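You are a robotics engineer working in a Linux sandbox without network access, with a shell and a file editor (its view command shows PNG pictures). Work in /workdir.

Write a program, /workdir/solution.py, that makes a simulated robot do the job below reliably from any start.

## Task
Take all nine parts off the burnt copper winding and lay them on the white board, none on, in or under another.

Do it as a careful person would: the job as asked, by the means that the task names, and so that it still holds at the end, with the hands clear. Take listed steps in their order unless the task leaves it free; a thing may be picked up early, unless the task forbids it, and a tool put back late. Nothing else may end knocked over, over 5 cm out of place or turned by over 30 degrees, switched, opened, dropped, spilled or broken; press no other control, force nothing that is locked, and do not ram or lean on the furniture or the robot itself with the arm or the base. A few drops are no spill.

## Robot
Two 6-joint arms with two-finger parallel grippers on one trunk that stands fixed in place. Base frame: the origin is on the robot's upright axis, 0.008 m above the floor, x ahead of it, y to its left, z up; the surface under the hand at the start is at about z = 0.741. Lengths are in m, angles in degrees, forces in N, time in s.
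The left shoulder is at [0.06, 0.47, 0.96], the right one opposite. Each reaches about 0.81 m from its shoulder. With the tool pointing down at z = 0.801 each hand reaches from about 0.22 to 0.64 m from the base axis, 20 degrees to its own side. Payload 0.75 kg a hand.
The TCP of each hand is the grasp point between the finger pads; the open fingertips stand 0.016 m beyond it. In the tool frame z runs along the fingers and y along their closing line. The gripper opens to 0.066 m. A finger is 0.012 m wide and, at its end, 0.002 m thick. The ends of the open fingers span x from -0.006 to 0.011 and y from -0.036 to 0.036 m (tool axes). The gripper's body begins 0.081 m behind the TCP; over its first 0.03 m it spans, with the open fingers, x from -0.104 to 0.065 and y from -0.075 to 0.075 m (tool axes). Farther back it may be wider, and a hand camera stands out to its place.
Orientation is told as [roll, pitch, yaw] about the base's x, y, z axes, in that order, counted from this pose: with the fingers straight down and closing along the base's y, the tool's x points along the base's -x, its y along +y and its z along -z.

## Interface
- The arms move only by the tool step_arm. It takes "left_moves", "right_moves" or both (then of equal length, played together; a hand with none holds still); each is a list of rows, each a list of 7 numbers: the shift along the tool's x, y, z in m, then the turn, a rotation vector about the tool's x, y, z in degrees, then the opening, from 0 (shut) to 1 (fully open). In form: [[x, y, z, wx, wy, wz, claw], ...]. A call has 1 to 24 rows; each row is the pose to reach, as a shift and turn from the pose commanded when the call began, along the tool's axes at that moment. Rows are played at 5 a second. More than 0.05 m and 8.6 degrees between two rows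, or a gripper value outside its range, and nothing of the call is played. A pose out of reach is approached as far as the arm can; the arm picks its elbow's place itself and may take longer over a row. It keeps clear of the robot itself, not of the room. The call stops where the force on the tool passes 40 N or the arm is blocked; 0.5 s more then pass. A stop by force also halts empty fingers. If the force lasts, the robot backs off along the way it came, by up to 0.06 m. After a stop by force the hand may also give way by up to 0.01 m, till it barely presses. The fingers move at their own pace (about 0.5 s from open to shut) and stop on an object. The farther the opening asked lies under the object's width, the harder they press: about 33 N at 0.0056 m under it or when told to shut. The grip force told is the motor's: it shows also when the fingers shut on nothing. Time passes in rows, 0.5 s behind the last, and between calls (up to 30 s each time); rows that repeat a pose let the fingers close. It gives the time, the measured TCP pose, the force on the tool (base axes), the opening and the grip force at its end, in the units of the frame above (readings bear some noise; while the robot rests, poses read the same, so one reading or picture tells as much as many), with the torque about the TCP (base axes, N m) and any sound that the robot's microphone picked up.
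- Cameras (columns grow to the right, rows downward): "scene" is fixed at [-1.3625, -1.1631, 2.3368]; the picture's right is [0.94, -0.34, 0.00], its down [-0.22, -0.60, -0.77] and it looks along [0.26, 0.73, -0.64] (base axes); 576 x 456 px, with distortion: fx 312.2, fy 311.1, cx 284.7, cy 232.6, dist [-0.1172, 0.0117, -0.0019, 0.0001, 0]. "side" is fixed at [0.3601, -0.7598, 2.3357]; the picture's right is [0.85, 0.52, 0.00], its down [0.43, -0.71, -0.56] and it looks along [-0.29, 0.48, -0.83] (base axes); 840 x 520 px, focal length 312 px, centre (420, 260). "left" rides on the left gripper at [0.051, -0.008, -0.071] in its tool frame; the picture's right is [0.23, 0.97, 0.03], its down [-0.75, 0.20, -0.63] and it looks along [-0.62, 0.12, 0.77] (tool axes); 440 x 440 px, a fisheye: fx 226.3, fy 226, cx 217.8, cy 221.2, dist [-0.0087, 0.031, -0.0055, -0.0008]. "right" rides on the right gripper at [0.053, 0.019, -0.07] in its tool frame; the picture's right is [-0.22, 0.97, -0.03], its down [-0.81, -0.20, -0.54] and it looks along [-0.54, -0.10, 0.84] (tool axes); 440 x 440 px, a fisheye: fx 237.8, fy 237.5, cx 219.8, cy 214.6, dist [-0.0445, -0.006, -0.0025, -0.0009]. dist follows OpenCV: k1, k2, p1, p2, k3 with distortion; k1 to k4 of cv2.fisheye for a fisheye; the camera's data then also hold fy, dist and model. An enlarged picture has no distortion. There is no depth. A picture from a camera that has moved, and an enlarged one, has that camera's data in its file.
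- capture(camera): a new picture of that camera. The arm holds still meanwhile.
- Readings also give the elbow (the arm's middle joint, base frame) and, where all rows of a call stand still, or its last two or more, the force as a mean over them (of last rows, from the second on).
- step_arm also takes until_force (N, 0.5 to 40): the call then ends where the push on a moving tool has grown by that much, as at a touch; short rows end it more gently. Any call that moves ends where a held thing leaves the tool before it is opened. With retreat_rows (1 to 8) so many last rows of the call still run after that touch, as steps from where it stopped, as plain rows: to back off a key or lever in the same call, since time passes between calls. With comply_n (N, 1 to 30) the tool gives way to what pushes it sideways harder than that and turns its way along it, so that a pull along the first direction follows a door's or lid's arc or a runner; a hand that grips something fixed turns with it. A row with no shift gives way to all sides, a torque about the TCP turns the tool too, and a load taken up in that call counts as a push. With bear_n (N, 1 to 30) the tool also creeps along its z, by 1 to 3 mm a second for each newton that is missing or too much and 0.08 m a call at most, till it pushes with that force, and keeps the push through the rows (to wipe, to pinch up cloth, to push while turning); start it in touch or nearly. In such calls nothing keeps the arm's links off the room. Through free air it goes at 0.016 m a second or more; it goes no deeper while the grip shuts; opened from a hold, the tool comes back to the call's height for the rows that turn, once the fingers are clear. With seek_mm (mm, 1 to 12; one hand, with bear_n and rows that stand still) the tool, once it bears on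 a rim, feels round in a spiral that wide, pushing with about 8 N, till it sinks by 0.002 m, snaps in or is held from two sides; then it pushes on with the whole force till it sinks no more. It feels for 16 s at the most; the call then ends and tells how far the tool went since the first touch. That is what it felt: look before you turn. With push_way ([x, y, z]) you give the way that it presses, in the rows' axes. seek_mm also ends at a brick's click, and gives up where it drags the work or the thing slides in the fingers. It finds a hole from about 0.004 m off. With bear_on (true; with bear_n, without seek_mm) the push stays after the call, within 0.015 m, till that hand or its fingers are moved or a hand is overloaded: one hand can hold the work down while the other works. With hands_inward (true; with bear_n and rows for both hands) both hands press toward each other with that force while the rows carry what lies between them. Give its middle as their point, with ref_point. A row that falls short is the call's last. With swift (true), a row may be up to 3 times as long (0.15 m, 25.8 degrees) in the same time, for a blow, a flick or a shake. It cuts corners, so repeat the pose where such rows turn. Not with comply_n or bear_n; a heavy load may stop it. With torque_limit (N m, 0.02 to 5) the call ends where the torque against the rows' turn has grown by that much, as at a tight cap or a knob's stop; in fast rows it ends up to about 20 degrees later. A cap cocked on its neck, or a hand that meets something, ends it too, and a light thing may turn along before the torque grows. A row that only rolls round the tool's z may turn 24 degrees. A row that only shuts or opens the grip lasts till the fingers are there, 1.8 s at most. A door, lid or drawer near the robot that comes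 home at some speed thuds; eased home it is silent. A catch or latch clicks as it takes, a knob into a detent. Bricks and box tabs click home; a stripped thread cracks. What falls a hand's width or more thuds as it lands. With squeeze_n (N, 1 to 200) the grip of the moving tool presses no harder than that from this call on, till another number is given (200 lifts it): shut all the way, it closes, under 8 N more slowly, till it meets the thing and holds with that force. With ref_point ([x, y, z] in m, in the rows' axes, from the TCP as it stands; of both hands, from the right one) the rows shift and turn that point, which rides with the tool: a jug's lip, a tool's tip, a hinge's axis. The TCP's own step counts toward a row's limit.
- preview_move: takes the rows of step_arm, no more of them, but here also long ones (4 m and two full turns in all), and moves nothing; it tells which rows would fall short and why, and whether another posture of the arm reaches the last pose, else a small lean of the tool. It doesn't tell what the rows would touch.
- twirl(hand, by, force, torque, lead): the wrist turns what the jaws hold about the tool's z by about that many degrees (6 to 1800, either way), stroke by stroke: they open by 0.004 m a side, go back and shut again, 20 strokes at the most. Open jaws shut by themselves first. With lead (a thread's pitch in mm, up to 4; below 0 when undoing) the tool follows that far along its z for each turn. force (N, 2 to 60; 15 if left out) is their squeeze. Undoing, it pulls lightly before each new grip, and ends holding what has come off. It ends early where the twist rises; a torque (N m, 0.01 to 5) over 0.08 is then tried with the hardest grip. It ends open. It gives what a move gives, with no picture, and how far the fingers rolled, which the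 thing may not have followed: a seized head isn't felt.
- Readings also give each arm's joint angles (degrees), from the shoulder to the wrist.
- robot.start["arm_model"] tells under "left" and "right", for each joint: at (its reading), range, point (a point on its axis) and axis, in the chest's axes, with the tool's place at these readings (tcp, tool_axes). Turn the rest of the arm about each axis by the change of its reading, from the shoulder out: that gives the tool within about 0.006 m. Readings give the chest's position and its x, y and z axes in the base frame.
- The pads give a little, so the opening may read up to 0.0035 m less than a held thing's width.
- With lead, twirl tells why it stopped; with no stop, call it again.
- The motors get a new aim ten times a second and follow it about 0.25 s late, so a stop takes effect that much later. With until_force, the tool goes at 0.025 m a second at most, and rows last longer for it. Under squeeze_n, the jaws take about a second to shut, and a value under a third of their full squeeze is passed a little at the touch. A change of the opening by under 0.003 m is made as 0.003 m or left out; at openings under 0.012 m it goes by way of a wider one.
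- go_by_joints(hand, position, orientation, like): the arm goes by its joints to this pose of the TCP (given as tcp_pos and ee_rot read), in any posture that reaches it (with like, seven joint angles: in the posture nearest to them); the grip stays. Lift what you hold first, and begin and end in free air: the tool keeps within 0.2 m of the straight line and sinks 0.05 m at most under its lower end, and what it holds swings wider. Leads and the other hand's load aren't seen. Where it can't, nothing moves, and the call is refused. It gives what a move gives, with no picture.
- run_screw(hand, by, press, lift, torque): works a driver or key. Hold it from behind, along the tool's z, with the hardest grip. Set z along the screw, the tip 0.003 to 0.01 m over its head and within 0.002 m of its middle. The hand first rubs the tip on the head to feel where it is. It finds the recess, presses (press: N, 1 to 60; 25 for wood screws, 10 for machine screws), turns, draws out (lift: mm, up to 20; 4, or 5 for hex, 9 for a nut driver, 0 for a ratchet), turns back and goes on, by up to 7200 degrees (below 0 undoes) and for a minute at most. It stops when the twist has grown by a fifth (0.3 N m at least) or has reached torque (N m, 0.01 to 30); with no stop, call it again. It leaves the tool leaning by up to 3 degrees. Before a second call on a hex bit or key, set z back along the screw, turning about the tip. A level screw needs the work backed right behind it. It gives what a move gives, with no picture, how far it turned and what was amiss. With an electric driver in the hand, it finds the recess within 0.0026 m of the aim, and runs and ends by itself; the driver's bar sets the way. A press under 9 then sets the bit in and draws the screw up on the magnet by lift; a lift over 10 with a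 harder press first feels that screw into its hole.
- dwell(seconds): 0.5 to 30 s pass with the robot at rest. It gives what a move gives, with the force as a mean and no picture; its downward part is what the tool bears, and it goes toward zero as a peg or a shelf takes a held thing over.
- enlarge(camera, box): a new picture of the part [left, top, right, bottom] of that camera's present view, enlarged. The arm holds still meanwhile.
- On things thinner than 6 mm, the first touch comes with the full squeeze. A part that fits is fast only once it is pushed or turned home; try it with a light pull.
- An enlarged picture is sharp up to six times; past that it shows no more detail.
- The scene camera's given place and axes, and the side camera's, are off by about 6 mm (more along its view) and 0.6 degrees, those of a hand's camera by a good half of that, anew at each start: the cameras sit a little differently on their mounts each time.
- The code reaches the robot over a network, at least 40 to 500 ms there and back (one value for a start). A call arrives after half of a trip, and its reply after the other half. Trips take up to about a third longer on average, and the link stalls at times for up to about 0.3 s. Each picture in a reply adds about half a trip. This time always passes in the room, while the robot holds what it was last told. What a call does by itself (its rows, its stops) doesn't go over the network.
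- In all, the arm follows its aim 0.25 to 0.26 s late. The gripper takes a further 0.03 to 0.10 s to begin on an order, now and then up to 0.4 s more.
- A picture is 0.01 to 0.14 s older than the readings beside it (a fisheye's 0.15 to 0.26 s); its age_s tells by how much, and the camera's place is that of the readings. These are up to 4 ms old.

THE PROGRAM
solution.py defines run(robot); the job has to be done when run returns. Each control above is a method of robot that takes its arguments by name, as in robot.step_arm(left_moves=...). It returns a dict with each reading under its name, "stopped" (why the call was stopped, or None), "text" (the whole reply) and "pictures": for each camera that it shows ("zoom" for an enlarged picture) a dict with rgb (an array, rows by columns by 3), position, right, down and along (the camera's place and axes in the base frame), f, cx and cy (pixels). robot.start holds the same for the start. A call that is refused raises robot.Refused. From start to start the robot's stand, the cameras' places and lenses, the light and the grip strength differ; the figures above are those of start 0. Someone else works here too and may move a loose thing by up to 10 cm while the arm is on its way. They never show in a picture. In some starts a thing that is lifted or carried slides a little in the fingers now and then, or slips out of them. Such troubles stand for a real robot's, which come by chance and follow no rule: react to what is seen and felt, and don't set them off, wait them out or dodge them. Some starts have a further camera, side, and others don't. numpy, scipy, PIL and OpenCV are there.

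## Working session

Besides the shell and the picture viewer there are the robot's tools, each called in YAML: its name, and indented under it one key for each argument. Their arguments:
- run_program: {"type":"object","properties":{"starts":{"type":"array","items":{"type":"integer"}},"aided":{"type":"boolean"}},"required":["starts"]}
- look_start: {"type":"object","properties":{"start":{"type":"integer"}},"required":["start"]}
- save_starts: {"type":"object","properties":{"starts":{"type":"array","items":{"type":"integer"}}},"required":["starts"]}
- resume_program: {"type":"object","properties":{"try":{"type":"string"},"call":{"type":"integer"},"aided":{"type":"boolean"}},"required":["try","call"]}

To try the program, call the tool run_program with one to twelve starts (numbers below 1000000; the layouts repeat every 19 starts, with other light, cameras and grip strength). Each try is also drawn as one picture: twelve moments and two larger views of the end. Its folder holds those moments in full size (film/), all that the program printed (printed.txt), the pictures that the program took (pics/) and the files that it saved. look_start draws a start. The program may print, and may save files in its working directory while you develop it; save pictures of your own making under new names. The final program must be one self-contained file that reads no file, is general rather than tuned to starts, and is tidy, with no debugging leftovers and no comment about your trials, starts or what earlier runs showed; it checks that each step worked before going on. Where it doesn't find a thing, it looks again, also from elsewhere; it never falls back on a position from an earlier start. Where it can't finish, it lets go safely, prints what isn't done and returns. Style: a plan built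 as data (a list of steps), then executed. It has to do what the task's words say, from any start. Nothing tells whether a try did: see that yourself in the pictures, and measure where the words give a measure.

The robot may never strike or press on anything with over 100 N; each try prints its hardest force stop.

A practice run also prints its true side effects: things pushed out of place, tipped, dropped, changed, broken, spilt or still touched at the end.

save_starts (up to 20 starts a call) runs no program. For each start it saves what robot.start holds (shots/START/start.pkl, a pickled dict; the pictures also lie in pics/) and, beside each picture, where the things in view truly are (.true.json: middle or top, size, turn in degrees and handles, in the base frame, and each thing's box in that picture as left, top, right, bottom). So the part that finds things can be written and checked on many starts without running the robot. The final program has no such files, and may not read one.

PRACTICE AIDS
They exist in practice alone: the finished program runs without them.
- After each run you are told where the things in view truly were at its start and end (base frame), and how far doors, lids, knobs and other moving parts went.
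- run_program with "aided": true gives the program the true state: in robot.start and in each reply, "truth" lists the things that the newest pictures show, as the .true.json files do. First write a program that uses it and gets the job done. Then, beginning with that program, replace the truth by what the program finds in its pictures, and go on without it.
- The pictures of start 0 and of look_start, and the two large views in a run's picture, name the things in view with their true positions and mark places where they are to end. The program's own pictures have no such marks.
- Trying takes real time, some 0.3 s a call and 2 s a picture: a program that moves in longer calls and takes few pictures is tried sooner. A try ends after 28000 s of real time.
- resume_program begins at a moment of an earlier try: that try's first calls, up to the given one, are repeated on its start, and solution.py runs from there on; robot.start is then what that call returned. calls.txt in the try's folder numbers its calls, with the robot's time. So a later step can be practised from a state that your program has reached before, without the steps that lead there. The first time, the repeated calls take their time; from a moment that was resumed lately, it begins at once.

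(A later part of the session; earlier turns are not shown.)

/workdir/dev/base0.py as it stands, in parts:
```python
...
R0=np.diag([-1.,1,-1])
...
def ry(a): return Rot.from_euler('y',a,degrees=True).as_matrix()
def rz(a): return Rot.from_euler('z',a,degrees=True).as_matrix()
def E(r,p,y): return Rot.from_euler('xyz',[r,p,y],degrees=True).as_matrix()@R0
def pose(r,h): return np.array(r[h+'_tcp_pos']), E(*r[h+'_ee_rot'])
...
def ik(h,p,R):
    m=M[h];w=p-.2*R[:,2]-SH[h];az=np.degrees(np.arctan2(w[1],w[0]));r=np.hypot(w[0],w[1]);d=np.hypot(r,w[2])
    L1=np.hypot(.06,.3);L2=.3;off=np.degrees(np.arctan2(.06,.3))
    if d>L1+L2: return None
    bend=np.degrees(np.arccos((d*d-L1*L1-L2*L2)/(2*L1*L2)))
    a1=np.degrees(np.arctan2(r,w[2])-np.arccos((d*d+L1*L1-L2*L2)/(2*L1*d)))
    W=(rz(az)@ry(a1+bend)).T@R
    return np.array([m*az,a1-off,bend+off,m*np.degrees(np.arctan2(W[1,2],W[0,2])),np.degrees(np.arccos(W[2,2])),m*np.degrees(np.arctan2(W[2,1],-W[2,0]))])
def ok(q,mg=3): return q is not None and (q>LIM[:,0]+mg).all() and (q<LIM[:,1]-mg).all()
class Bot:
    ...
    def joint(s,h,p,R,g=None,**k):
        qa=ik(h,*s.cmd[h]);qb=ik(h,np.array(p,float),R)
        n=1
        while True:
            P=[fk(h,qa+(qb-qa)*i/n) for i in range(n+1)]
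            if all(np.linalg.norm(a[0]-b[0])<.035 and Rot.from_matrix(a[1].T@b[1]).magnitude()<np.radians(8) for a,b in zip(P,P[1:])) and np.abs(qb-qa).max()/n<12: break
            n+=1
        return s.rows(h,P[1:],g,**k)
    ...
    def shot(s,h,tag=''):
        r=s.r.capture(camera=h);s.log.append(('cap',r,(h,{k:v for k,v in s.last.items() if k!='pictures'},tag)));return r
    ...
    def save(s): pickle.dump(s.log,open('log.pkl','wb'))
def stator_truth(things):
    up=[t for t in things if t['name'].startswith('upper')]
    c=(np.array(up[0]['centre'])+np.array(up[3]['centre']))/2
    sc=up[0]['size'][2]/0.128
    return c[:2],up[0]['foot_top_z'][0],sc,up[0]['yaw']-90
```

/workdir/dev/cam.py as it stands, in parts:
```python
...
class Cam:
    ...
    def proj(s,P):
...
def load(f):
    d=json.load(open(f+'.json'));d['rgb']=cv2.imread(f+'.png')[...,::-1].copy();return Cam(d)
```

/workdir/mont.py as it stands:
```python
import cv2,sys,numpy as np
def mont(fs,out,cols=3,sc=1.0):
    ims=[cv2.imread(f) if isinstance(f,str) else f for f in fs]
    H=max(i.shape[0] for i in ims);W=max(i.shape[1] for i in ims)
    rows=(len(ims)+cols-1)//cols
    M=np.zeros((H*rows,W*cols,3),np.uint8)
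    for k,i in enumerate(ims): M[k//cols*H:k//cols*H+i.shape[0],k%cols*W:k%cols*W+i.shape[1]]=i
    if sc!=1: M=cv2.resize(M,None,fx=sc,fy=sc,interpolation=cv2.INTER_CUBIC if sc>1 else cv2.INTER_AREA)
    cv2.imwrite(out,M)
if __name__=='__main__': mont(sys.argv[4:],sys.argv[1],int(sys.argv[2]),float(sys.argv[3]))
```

View /workdir/tmp/m.png

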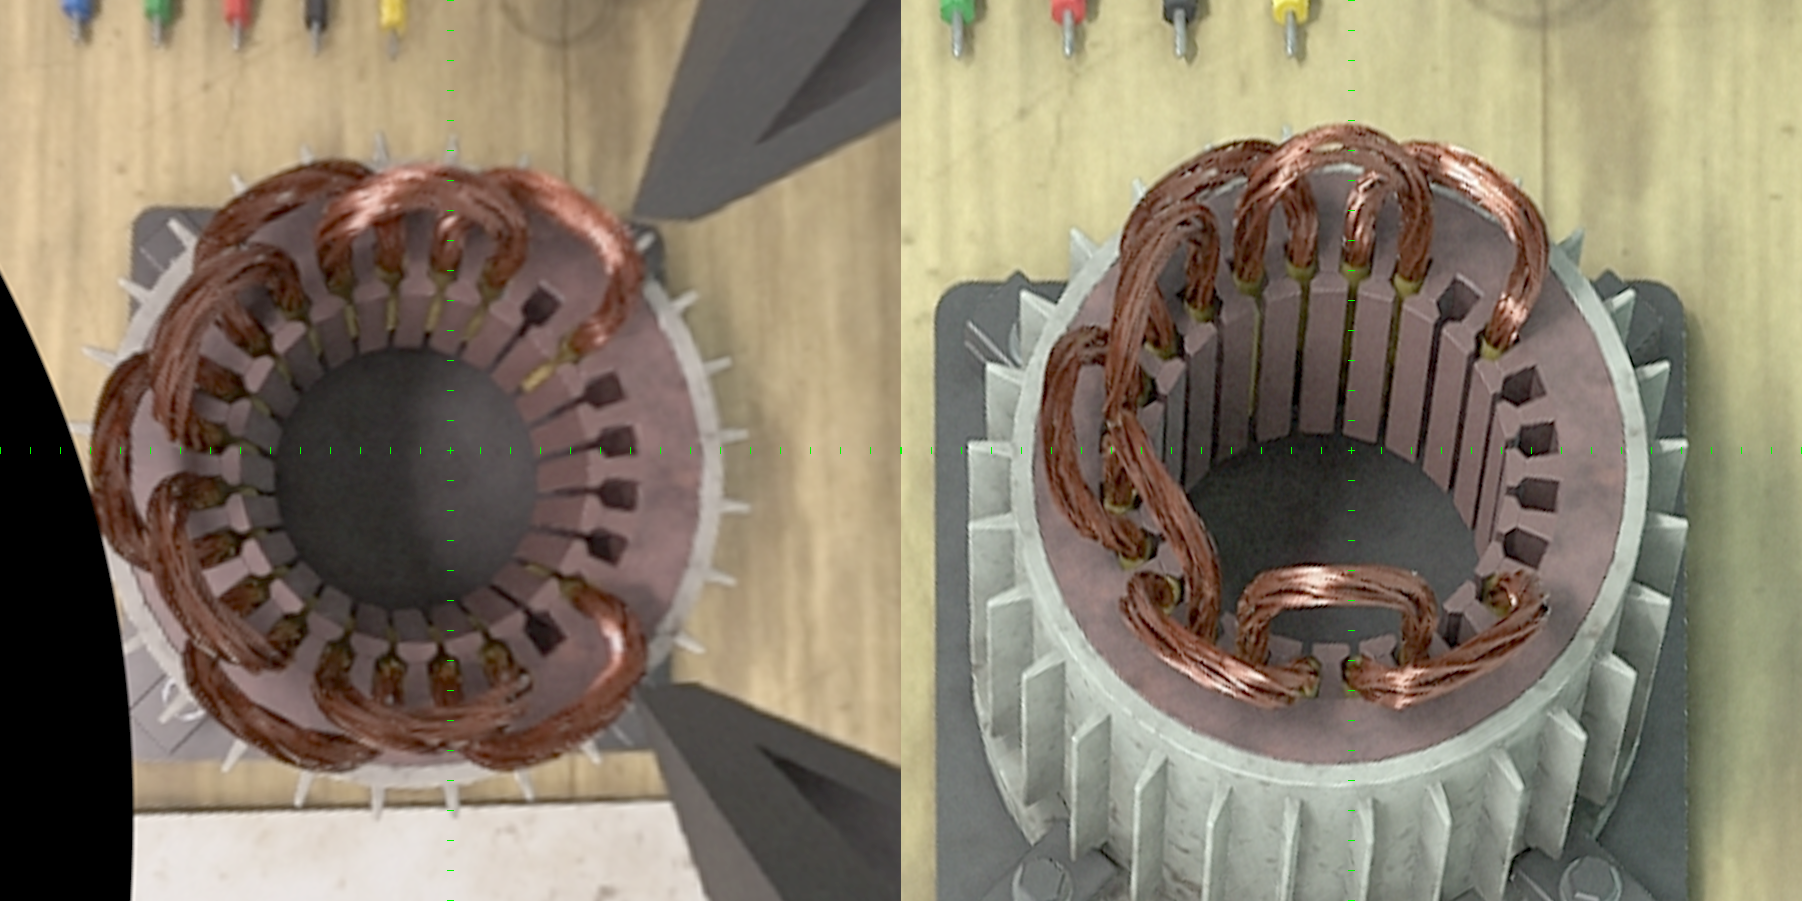

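```bash
cd /workdir; cat > dev/exp2.py <<'E'
def run(robot):
    b=Bot(robot)
    import io,contextlib
    try:
        with contextlib.redirect_stdout(io.StringIO()): main(b)
    finally: b.save()
    print([e[1]['stopped'] for e in b.log if e[1]['stopped']])
def main(b):
    T=b.last['truth']
    c,z0,sc,yaw=stator_truth(T)
    B=[t for t in T if t['name']=='white board'][0]['top']
    rng=np.random.default_rng(int(c[0]*1e4))
    def views(h,tg,n,zr,dist):
        k=0
        for it in range(20000):
            if k>=n: break
            t=np.array(tg)+[*rng.uniform(-.06,.06,2),0]
            az=rng.uniform(0,360);R=rz(az)@ry(rng.uniform(0,35))@rz(-az+rng.uniform(-180,180))@R0
            p=t-R@(np.array([.053,0,-.07])+rng.uniform(*dist)*np.array([-.25,0,.97]))
            if zr[0]<p[2]<zr[1] and .22<p[0]<.55 and ok(ik(h,p,R),8) and ik(h,p,R)[4]>15 and abs(ik(h,p,R)[3])<80 and (p[1]>-0.45):
                b.joint(h,p,R,g=float(rng.choice([1,1,.6])));b.shot(h);k+=1
    b.joint('right',[0.3,-0.42,1.08],E(0,0,0))
    views('left',[*c,z0+.07],5,(1.02,1.15),(.25,.4))
    views('left',[*c,z0+.07],8,(z0+.17,1.0),(.15,.25))
    views('left',[B[0]-.05,B[1]+.13,B[2]],3,(z0+.17,1.1),(.25,.45))
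    b.joint('left',[0.3,0.47,1.08],E(0,0,0))
    views('right',B,6,(1.0,1.15),(.3,.5))
    views('right',[*c,z0+.07],3,(z0+.18,1.15),(.15,.4))
    views('right',[B[0],B[1]-.03,B[2]],1,(1.0,1.15),(.3,.5))
    views('right',[B[0],B[1]-.03,B[2]],5,(.83,.9),(.14,.25))
E
cat dev/base0.py dev/exp2.py > solution.py
```

```text
(no output)
```

run_program:
  starts: [0,3,5,6,8,12]
  aided: true

```text
start 0: the program ran to its end; ended at 116 s after 67 calls; force stops 0; side effects: none; picture: runs/004_start0/film.png
truly, at the start (base frame, m): white board top [0.48, -0.184, 0.741], turned -90.0 degrees; lower burnt coil middle [0.499, 0.234, 0.836], turned 60.0 degrees; lower burnt coil middle [0.42, 0.234, 0.836], turned 120.0 degrees; lower burnt coil middle [0.38, 0.165, 0.836], turned -180.0 degrees; lower burnt coil middle [0.42, 0.097, 0.836], turned -120.0 degrees; lower burnt coil middle [0.499, 0.097, 0.836], turned -60.0 degrees; upper burnt coil middle [0.459, 0.234, 0.85], turned 90.0 degrees; upper burnt coil middle [0.4, 0.2, 0.85], turned 150.0 degrees; upper burnt coil middle [0.4, 0.131, 0.85], turned -150.0 degrees; upper burnt coil middle [0.46, 0.097, 0.85], turned -90.0 degrees; green plug middle [0.332, 0.412, 0.738], turned 180.0 degrees; red plug middle [0.372, 0.412, 0.738], turned 180.0 degrees; blue plug middle [0.292, 0.412, 0.738], turned 180.0 degrees; black plug middle [0.412, 0.412, 0.738], turned 180.0 degrees; yellow plug middle [0.452, 0.413, 0.738], turned 180.0 degrees
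truly, at the end (base frame, m): white board top [0.48, -0.184, 0.741], turned -90.0 degrees; lower burnt coil middle [0.499, 0.234, 0.836], turned 60.0 degrees; lower burnt coil middle [0.42, 0.234, 0.836], turned 120.0 degrees; lower burnt coil middle [0.38, 0.165, 0.836], turned -180.0 degrees; lower burnt coil middle [0.42, 0.097, 0.836], turned -120.0 degrees; lower burnt coil middle [0.499, 0.097, 0.836], turned -60.0 degrees; upper burnt coil middle [0.459, 0.234, 0.85], turned 90.0 degrees; upper burnt coil middle [0.4, 0.2, 0.85], turned 150.0 degrees; upper burnt coil middle [0.4, 0.131, 0.85], turned -150.0 degrees; upper burnt coil middle [0.46, 0.097, 0.85], turned -90.0 degrees
[]

start 3: the program ran to its end; ended at 147 s after 70 calls; force stops 0; side effects: none; picture: runs/004_start3/film.png
truly, at the start (base frame, m): white board top [0.385, -0.113, 0.754], turned -92.0 degrees; lower burnt coil middle [0.421, 0.302, 0.847], turned 58.0 degrees; lower burnt coil middle [0.343, 0.306, 0.847], turned 118.0 degrees; lower burnt coil middle [0.302, 0.24, 0.847], turned 178.0 degrees; lower burnt coil middle [0.338, 0.172, 0.847], turned -122.0 degrees; lower burnt coil middle [0.415, 0.169, 0.847], turned -62.0 degrees; upper burnt coil middle [0.382, 0.304, 0.86], turned 88.0 degrees; upper burnt coil middle [0.323, 0.273, 0.86], turned 148.0 degrees; upper burnt coil middle [0.32, 0.206, 0.86], turned -152.0 degrees; upper burnt coil middle [0.377, 0.17, 0.86], turned -92.0 degrees; yellow plug middle [0.383, 0.484, 0.751], turned 177.0 degrees; black plug middle [0.343, 0.486, 0.751], turned 177.0 degrees; red plug middle [0.303, 0.488, 0.751], turned 177.0 degrees; green plug middle [0.263, 0.489, 0.751], turned 177.0 degrees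; blue plug middle [0.223, 0.491, 0.751], turned 177.0 degrees
truly, at the end (base frame, m): white board top [0.385, -0.113, 0.754], turned -92.0 degrees; lower burnt coil middle [0.421, 0.302, 0.847], turned 58.0 degrees; lower burnt coil middle [0.343, 0.306, 0.847], turned 118.0 degrees; lower burnt coil middle [0.302, 0.24, 0.847], turned 178.0 degrees; lower burnt coil middle [0.338, 0.172, 0.847], turned -122.0 degrees; lower burnt coil middle [0.415, 0.169, 0.847], turned -62.0 degrees; upper burnt coil middle [0.382, 0.304, 0.86], turned 88.0 degrees; upper burnt coil middle [0.323, 0.273, 0.86], turned 148.0 degrees; upper burnt coil middle [0.32, 0.206, 0.86], turned -152.0 degrees; upper burnt coil middle [0.377, 0.17, 0.86], turned -92.0 degrees; black plug middle [0.343, 0.486, 0.751], turned 177.0 degrees; yellow plug middle [0.383, 0.484, 0.751], turned 177.0 degrees
[]

start 5: the program ran to its end; ended at 134 s after 71 calls; force stops 0; side effects: none; picture: runs/004_start5/film.png
truly, at the start (base frame, m): white board top [0.357, -0.139, 0.747], turned -93.0 degrees; lower burnt coil middle [0.394, 0.268, 0.827], turned 57.0 degrees; lower burnt coil middle [0.326, 0.272, 0.827], turned 117.0 degrees; lower burnt coil middle [0.289, 0.215, 0.827], turned 177.0 degrees; lower burnt coil middle [0.319, 0.154, 0.827], turned -123.0 degrees; lower burnt coil middle [0.387, 0.151, 0.827], turned -63.0 degrees; upper burnt coil middle [0.36, 0.27, 0.839], turned 87.0 degrees; upper burnt coil middle [0.308, 0.244, 0.839], turned 147.0 degrees; upper burnt coil middle [0.304, 0.185, 0.839], turned -153.0 degrees; upper burnt coil middle [0.353, 0.152, 0.839], turned -93.0 degrees; red plug middle [0.285, 0.463, 0.744], turned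 176.0 degrees; black plug middle [0.325, 0.46, 0.744], turned 176.0 degrees; green plug middle [0.245, 0.465, 0.744], turned 176.0 degrees; yellow plug middle [0.365, 0.458, 0.744], turned 176.0 degrees; blue plug middle [0.205, 0.467, 0.744], turned 176.0 degrees
truly, at the end (base frame, m): white board top [0.357, -0.139, 0.747], turned -93.0 degrees; lower burnt coil middle [0.394, 0.268, 0.827], turned 57.0 degrees; lower burnt coil middle [0.319, 0.154, 0.827], turned -123.0 degrees; lower burnt coil middle [0.387, 0.151, 0.827], turned -63.0 degrees; upper burnt coil middle [0.36, 0.27, 0.839], turned 87.0 degrees; upper burnt coil middle [0.353, 0.152, 0.839], turned -93.0 degrees; green plug middle [0.245, 0.465, 0.744], turned 176.0 degrees
[]

start 6: the program ran to its end; ended at 134 s after 69 calls; force stops 0; side effects: none; picture: runs/004_start6/film.png
truly, at the start (base frame, m): white board top [0.52, -0.239, 0.745], turned -87.0 degrees; lower burnt coil middle [0.519, 0.18, 0.84], turned 63.0 degrees; lower burnt coil middle [0.44, 0.176, 0.84], turned 123.0 degrees; lower burnt coil middle [0.404, 0.105, 0.84], turned -177.0 degrees; lower burnt coil middle [0.447, 0.039, 0.84], turned -117.0 degrees; lower burnt coil middle [0.526, 0.043, 0.84], turned -57.0 degrees; upper burnt coil middle [0.479, 0.178, 0.854], turned 93.0 degrees; upper burnt coil middle [0.422, 0.14, 0.854], turned 153.0 degrees; upper burnt coil middle [0.425, 0.072, 0.854], turned -147.0 degrees; upper burnt coil middle [0.486, 0.04, 0.854], turned -87.0 degrees; red plug middle [0.385, 0.351, 0.742], turned -178.0 degrees; green plug middle [0.345, 0.349, 0.742], turned -178.0 degrees; black plug middle [0.424, 0.353, 0.742], turned -178.0 degrees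; blue plug middle [0.305, 0.347, 0.742], turned -178.0 degrees; yellow plug middle [0.464, 0.355, 0.742], turned -178.0 degrees
truly, at the end (base frame, m): white board top [0.52, -0.239, 0.745], turned -87.0 degrees; lower burnt coil middle [0.519, 0.18, 0.84], turned 63.0 degrees; lower burnt coil middle [0.44, 0.176, 0.84], turned 123.0 degrees; lower burnt coil middle [0.404, 0.105, 0.84], turned -177.0 degrees; lower burnt coil middle [0.447, 0.039, 0.84], turned -117.0 degrees; lower burnt coil middle [0.526, 0.043, 0.84], turned -57.0 degrees; upper burnt coil middle [0.479, 0.178, 0.854], turned 93.0 degrees; upper burnt coil middle [0.422, 0.14, 0.854], turned 153.0 degrees; upper burnt coil middle [0.425, 0.072, 0.854], turned -147.0 degrees; upper burnt coil middle [0.486, 0.04, 0.854], turned -87.0 degrees; red plug middle [0.385, 0.351, 0.742], turned -178.0 degrees; black plug middle [0.424, 0.353, 0.742], turned -178.0 degrees; yellow plug middle [0.464, 0.355, 0.742], turned -178.0 degrees
[]

start 8: the program ran to its end; ended at 105 s after 66 calls; force stops 0; side effects: none; picture: runs/004_start8/film.png
truly, at the start (base frame, m): white board top [0.419, -0.069, 0.741], turned -86.0 degrees; lower burnt coil middle [0.406, 0.344, 0.827], turned 64.0 degrees; lower burnt coil middle [0.333, 0.339, 0.827], turned 124.0 degrees; lower burnt coil middle [0.301, 0.274, 0.827], turned -176.0 degrees; lower burnt coil middle [0.342, 0.214, 0.827], turned -116.0 degrees; lower burnt coil middle [0.414, 0.219, 0.827], turned -56.0 degrees; upper burnt coil middle [0.369, 0.342, 0.84], turned 94.0 degrees; upper burnt coil middle [0.317, 0.307, 0.84], turned 154.0 degrees; upper burnt coil middle [0.322, 0.244, 0.84], turned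 -146.0 degrees; upper burnt coil middle [0.378, 0.216, 0.84], turned -86.0 degrees; wing nut middle [0.309, -0.608, 0.893], turned -86.0 degrees; pump inlet cover middle [0.314, -0.678, 0.897], turned -86.0 degrees; yellow plug middle [0.35, 0.525, 0.738], turned -176.0 degrees; leaflet middle [0.604, -0.687, 0.864], turned -86.0 degrees; black plug middle [0.31, 0.522, 0.738], turned -176.0 degrees; red plug middle [0.27, 0.519, 0.738], turned -176.0 degrees
truly, at the end (base frame, m): white board top [0.419, -0.069, 0.741], turned -86.0 degrees; lower burnt coil middle [0.406, 0.344, 0.827], turned 64.0 degrees; lower burnt coil middle [0.333, 0.339, 0.827], turned 124.0 degrees; lower burnt coil middle [0.301, 0.274, 0.827], turned -176.0 degrees; lower burnt coil middle [0.342, 0.214, 0.827], turned -116.0 degrees; lower burnt coil middle [0.414, 0.219, 0.827], turned -56.0 degrees; upper burnt coil middle [0.369, 0.342, 0.84], turned 94.0 degrees; upper burnt coil middle [0.317, 0.307, 0.84], turned 154.0 degrees; upper burnt coil middle [0.322, 0.244, 0.84], turned -146.0 degrees; upper burnt coil middle [0.378, 0.216, 0.84], turned -86.0 degrees
[]

start 12: the program ran to its end; ended at 116 s after 68 calls; force stops 0; side effects: none; picture: runs/004_start12/film.png
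truly, at the start (base frame, m): white board top [0.418, -0.319, 0.758], turned -96.0 degrees; lower burnt coil middle [0.48, 0.092, 0.847], turned 54.0 degrees; lower burnt coil middle [0.405, 0.1, 0.847], turned 114.0 degrees; lower burnt coil middle [0.361, 0.039, 0.847], turned 174.0 degrees; lower burnt coil middle [0.391, -0.029, 0.847], turned -126.0 degrees; upper burnt coil middle [0.442, 0.096, 0.86], turned 84.0 degrees; upper burnt coil middle [0.383, 0.07, 0.86], turned 144.0 degrees; upper burnt coil middle [0.376, 0.005, 0.86], turned -156.0 degrees; upper burnt coil middle [0.428, -0.033, 0.86], turned -96.0 degrees
truly, at the end (base frame, m): white board top [0.418, -0.319, 0.758], turned -96.0 degrees; lower burnt coil middle [0.48, 0.092, 0.847], turned 54.0 degrees; lower burnt coil middle [0.405, 0.1, 0.847], turned 114.0 degrees; lower burnt coil middle [0.361, 0.039, 0.847], turned 174.0 degrees; lower burnt coil middle [0.391, -0.029, 0.847], turned -126.0 degrees; lower burnt coil middle [0.466, -0.037, 0.847], turned -66.0 degrees; upper burnt coil middle [0.383, 0.07, 0.86], turned 144.0 degrees; upper burnt coil middle [0.376, 0.005, 0.86], turned -156.0 degrees; upper burnt coil middle [0.428, -0.033, 0.86], turned -96.0 degrees; green plug middle [0.337, 0.291, 0.755], turned 173.0 degrees; red plug middle [0.377, 0.286, 0.755], turned 173.0 degrees; black plug middle [0.416, 0.282, 0.755], turned 173.0 degrees; yellow plug middle [0.456, 0.278, 0.755], turned 173.0 degrees
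[]
```

```bash
ls /workdir/runs; du -sh /workdir/runs; df -h /workdir | tail -1
```

```text
002_start0
003_start0
004_start0
004_start12
004_start3
004_start5
004_start6
004_start8
272M	/workdir/runs
/dev/vda        252G  1.7G   80G   3% /
```

```bash
cd /workdir; cat >> dev/cam.py <<'E'
def rz(a): return Rot.from_euler('z',a,degrees=True).as_matrix()
def truth(T):
    up=[t for t in T if t['name'].startswith('upper')]
    c=(np.array(up[0]['centre'])+np.array(up[3]['centre']))/2
    B=[t for t in T if t['name']=='white board'][0]
    s=(up[0]['foot_top_z'][1]-B['top'][2]+.009)/0.182
    return dict(c=np.array([c[0],c[1],B['top'][2]-.009+.123*s]),s=s,yaw=up[0]['yaw']-90,B=np.array(B['top']),byaw=B['yaw']+90)
def circ(r,z=0,n=120):
    a=np.linspace(0,2*np.pi,n+1);return np.stack([r*np.cos(a),r*np.sin(a),a*0+z],1)
def rect(a,b,z=0,n=30):
    C=np.array([[a,b,z],[-a,b,z],[-a,-b,z],[a,-b,z],[a,b,z]]);return np.vstack([np.linspace(p,q,n) for p,q in zip(C,C[1:])])
def dots(im,cam,P,col,r=0,sc=1):
    X=(P-cam.p)@cam.R
    for u in cam.proj(P[X[:,2]>0.0]):
        u=(u+.5)*sc-.5
        if np.abs(u).max()<5000: cv2.circle(im,(int(round(u[0])),int(round(u[1]))),r,col,-1)
E
cat > /tmp/a.py <<'E'
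import sys;sys.path.insert(0,'/workdir/dev')
from cam import *
ims=[]
for s in (3,5,6,8):
    L=pickle.load(open(f'runs/004_start{s}/log.pkl','rb'));T=truth(L[0][1]['truth'])
    caps=[e for e in L if e[0]=='cap']
    for i in (1,8,18,28):
        e=caps[i];cam=Cam(e[1]['pictures'][e[2][0]]);im=cam.rgb[...,::-1].copy()
        W=lambda P:T['c']+T['s']*P@rz(T['yaw']).T
        dots(im,cam,W(circ(.098)),(0,255,0),1);dots(im,cam,W(rect(.135,.135,-.111)),(255,255,0),1)
        dots(im,cam,T['B']+rect(.21,.19)@rz(T['byaw']).T,(0,0,255),1)
        ims.append(im)
mont(ims,'tmp/m.png',4)
E
python3 /tmp/a.py
```

```text
(no output)
```

View /workdir/tmp/m.png

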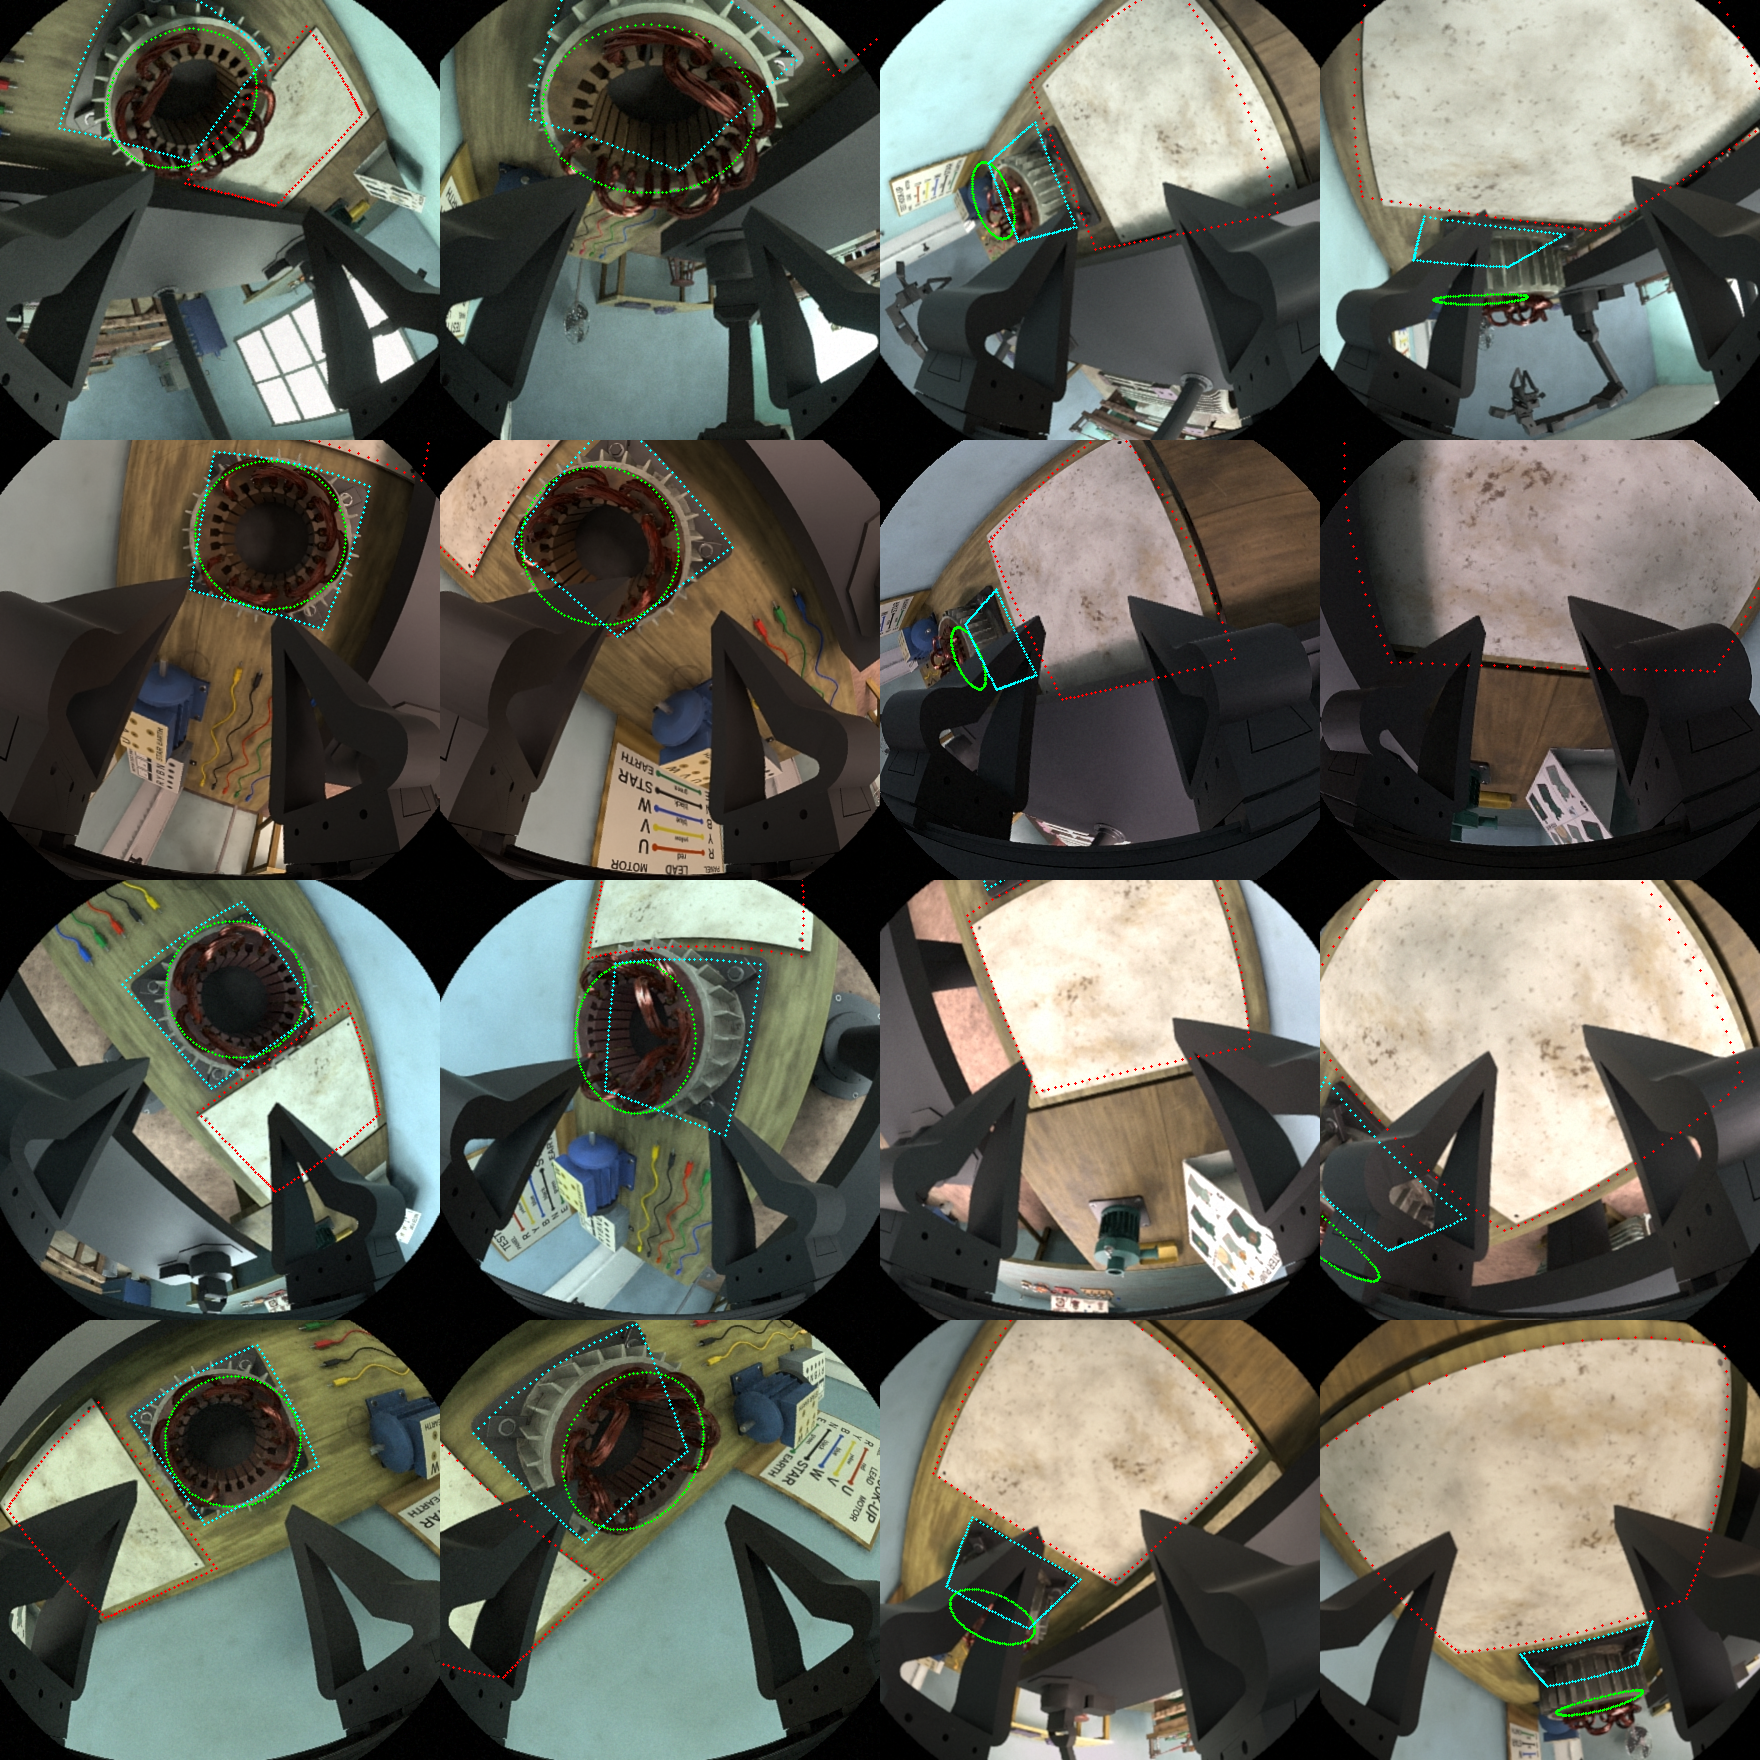

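```bash
cd /workdir; cat > /tmp/a.py <<'E'
import sys;sys.path.insert(0,'/workdir/dev')
from cam import *
from base0 import pose
F=np.array([(-6,0,16),(11,0,16),(-6,3,16),(11,3,16),(17,38,-28),(21,40,-38),(20,18,-42),(18,40,-55),(8,0,-45),(-18,0,-62),(-20,30,-50),(-25,0,-81),(-25,42,-81),(22,42,-75),(10,8,-81)])/1000
ims=[]
for s in (0,3,6,8):
    L=pickle.load(open(f'runs/004_start{s}/log.pkl','rb'))
    caps=[e for e in L if e[0]=='cap']
    for h,op in (('left',1),('right',0)):
        es=[e for e in caps if e[2][0]==h and (e[2][1][h+'_gripper_width']>.06)==op]
        im=np.mean([e[1]['pictures'][h]['rgb'] for e in es],0)[...,::-1]
        im=np.ascontiguousarray((255*(im/255)**.6).astype(np.uint8))
        e=es[0];cam=Cam(e[1]['pictures'][h]);p,R=pose(e[2][1],h);w=e[2][1][h+'_gripper_width']
        print(s,h,np.std([pose(e[2][1],h)[1].T@(e[1]['pictures'][h]['position']-pose(e[2][1],h)[0]) for e in es],0), np.std([pose(e[2][1],h)[1].T@(e[1]['pictures'][h]['along']) for e in es],0))
        for sg in (1,-1):
            P=(F+[0,w/2,0])*[1,sg,1]
            P=np.vstack([np.linspace(a,b,8) for a in P for b in P])
            uv=cam.proj(p+P@R.T)
            cv2.polylines(im,[cv2.convexHull(uv.astype(np.int32))],True,(0,255,0))
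            dots(im,cam,p+((F+[0,w/2,0])*[1,sg,1])@R.T,(0,0,255),2)
        dots(im,cam,p[None],(255,0,0),2)
        ims.append(im)
mont(ims,'tmp/m.png',4)
E
python3 /tmp/a.py
```

```text
0 left [0.0004 0.0003 0.0004] [0.0019 0.0018 0.0014]
0 right [0.0003 0.0005 0.0006] [0.0019 0.0016 0.0011]
3 left [0.0002 0.0005 0.0006] [0.0018 0.0018 0.0012]
3 right [0.0001 0.0002 0.0003] [0.0007 0.0009 0.0004]
6 left [0.0003 0.0003 0.0002] [0.0012 0.0022 0.0008]
6 right [0.0003 0.0005 0.0004] [0.001  0.0015 0.0009]
8 left [0.0003 0.0002 0.0002] [0.0009 0.0013 0.001 ]
8 right [0.0002 0.0003 0.0001] [0.0012 0.0012 0.0009]
```

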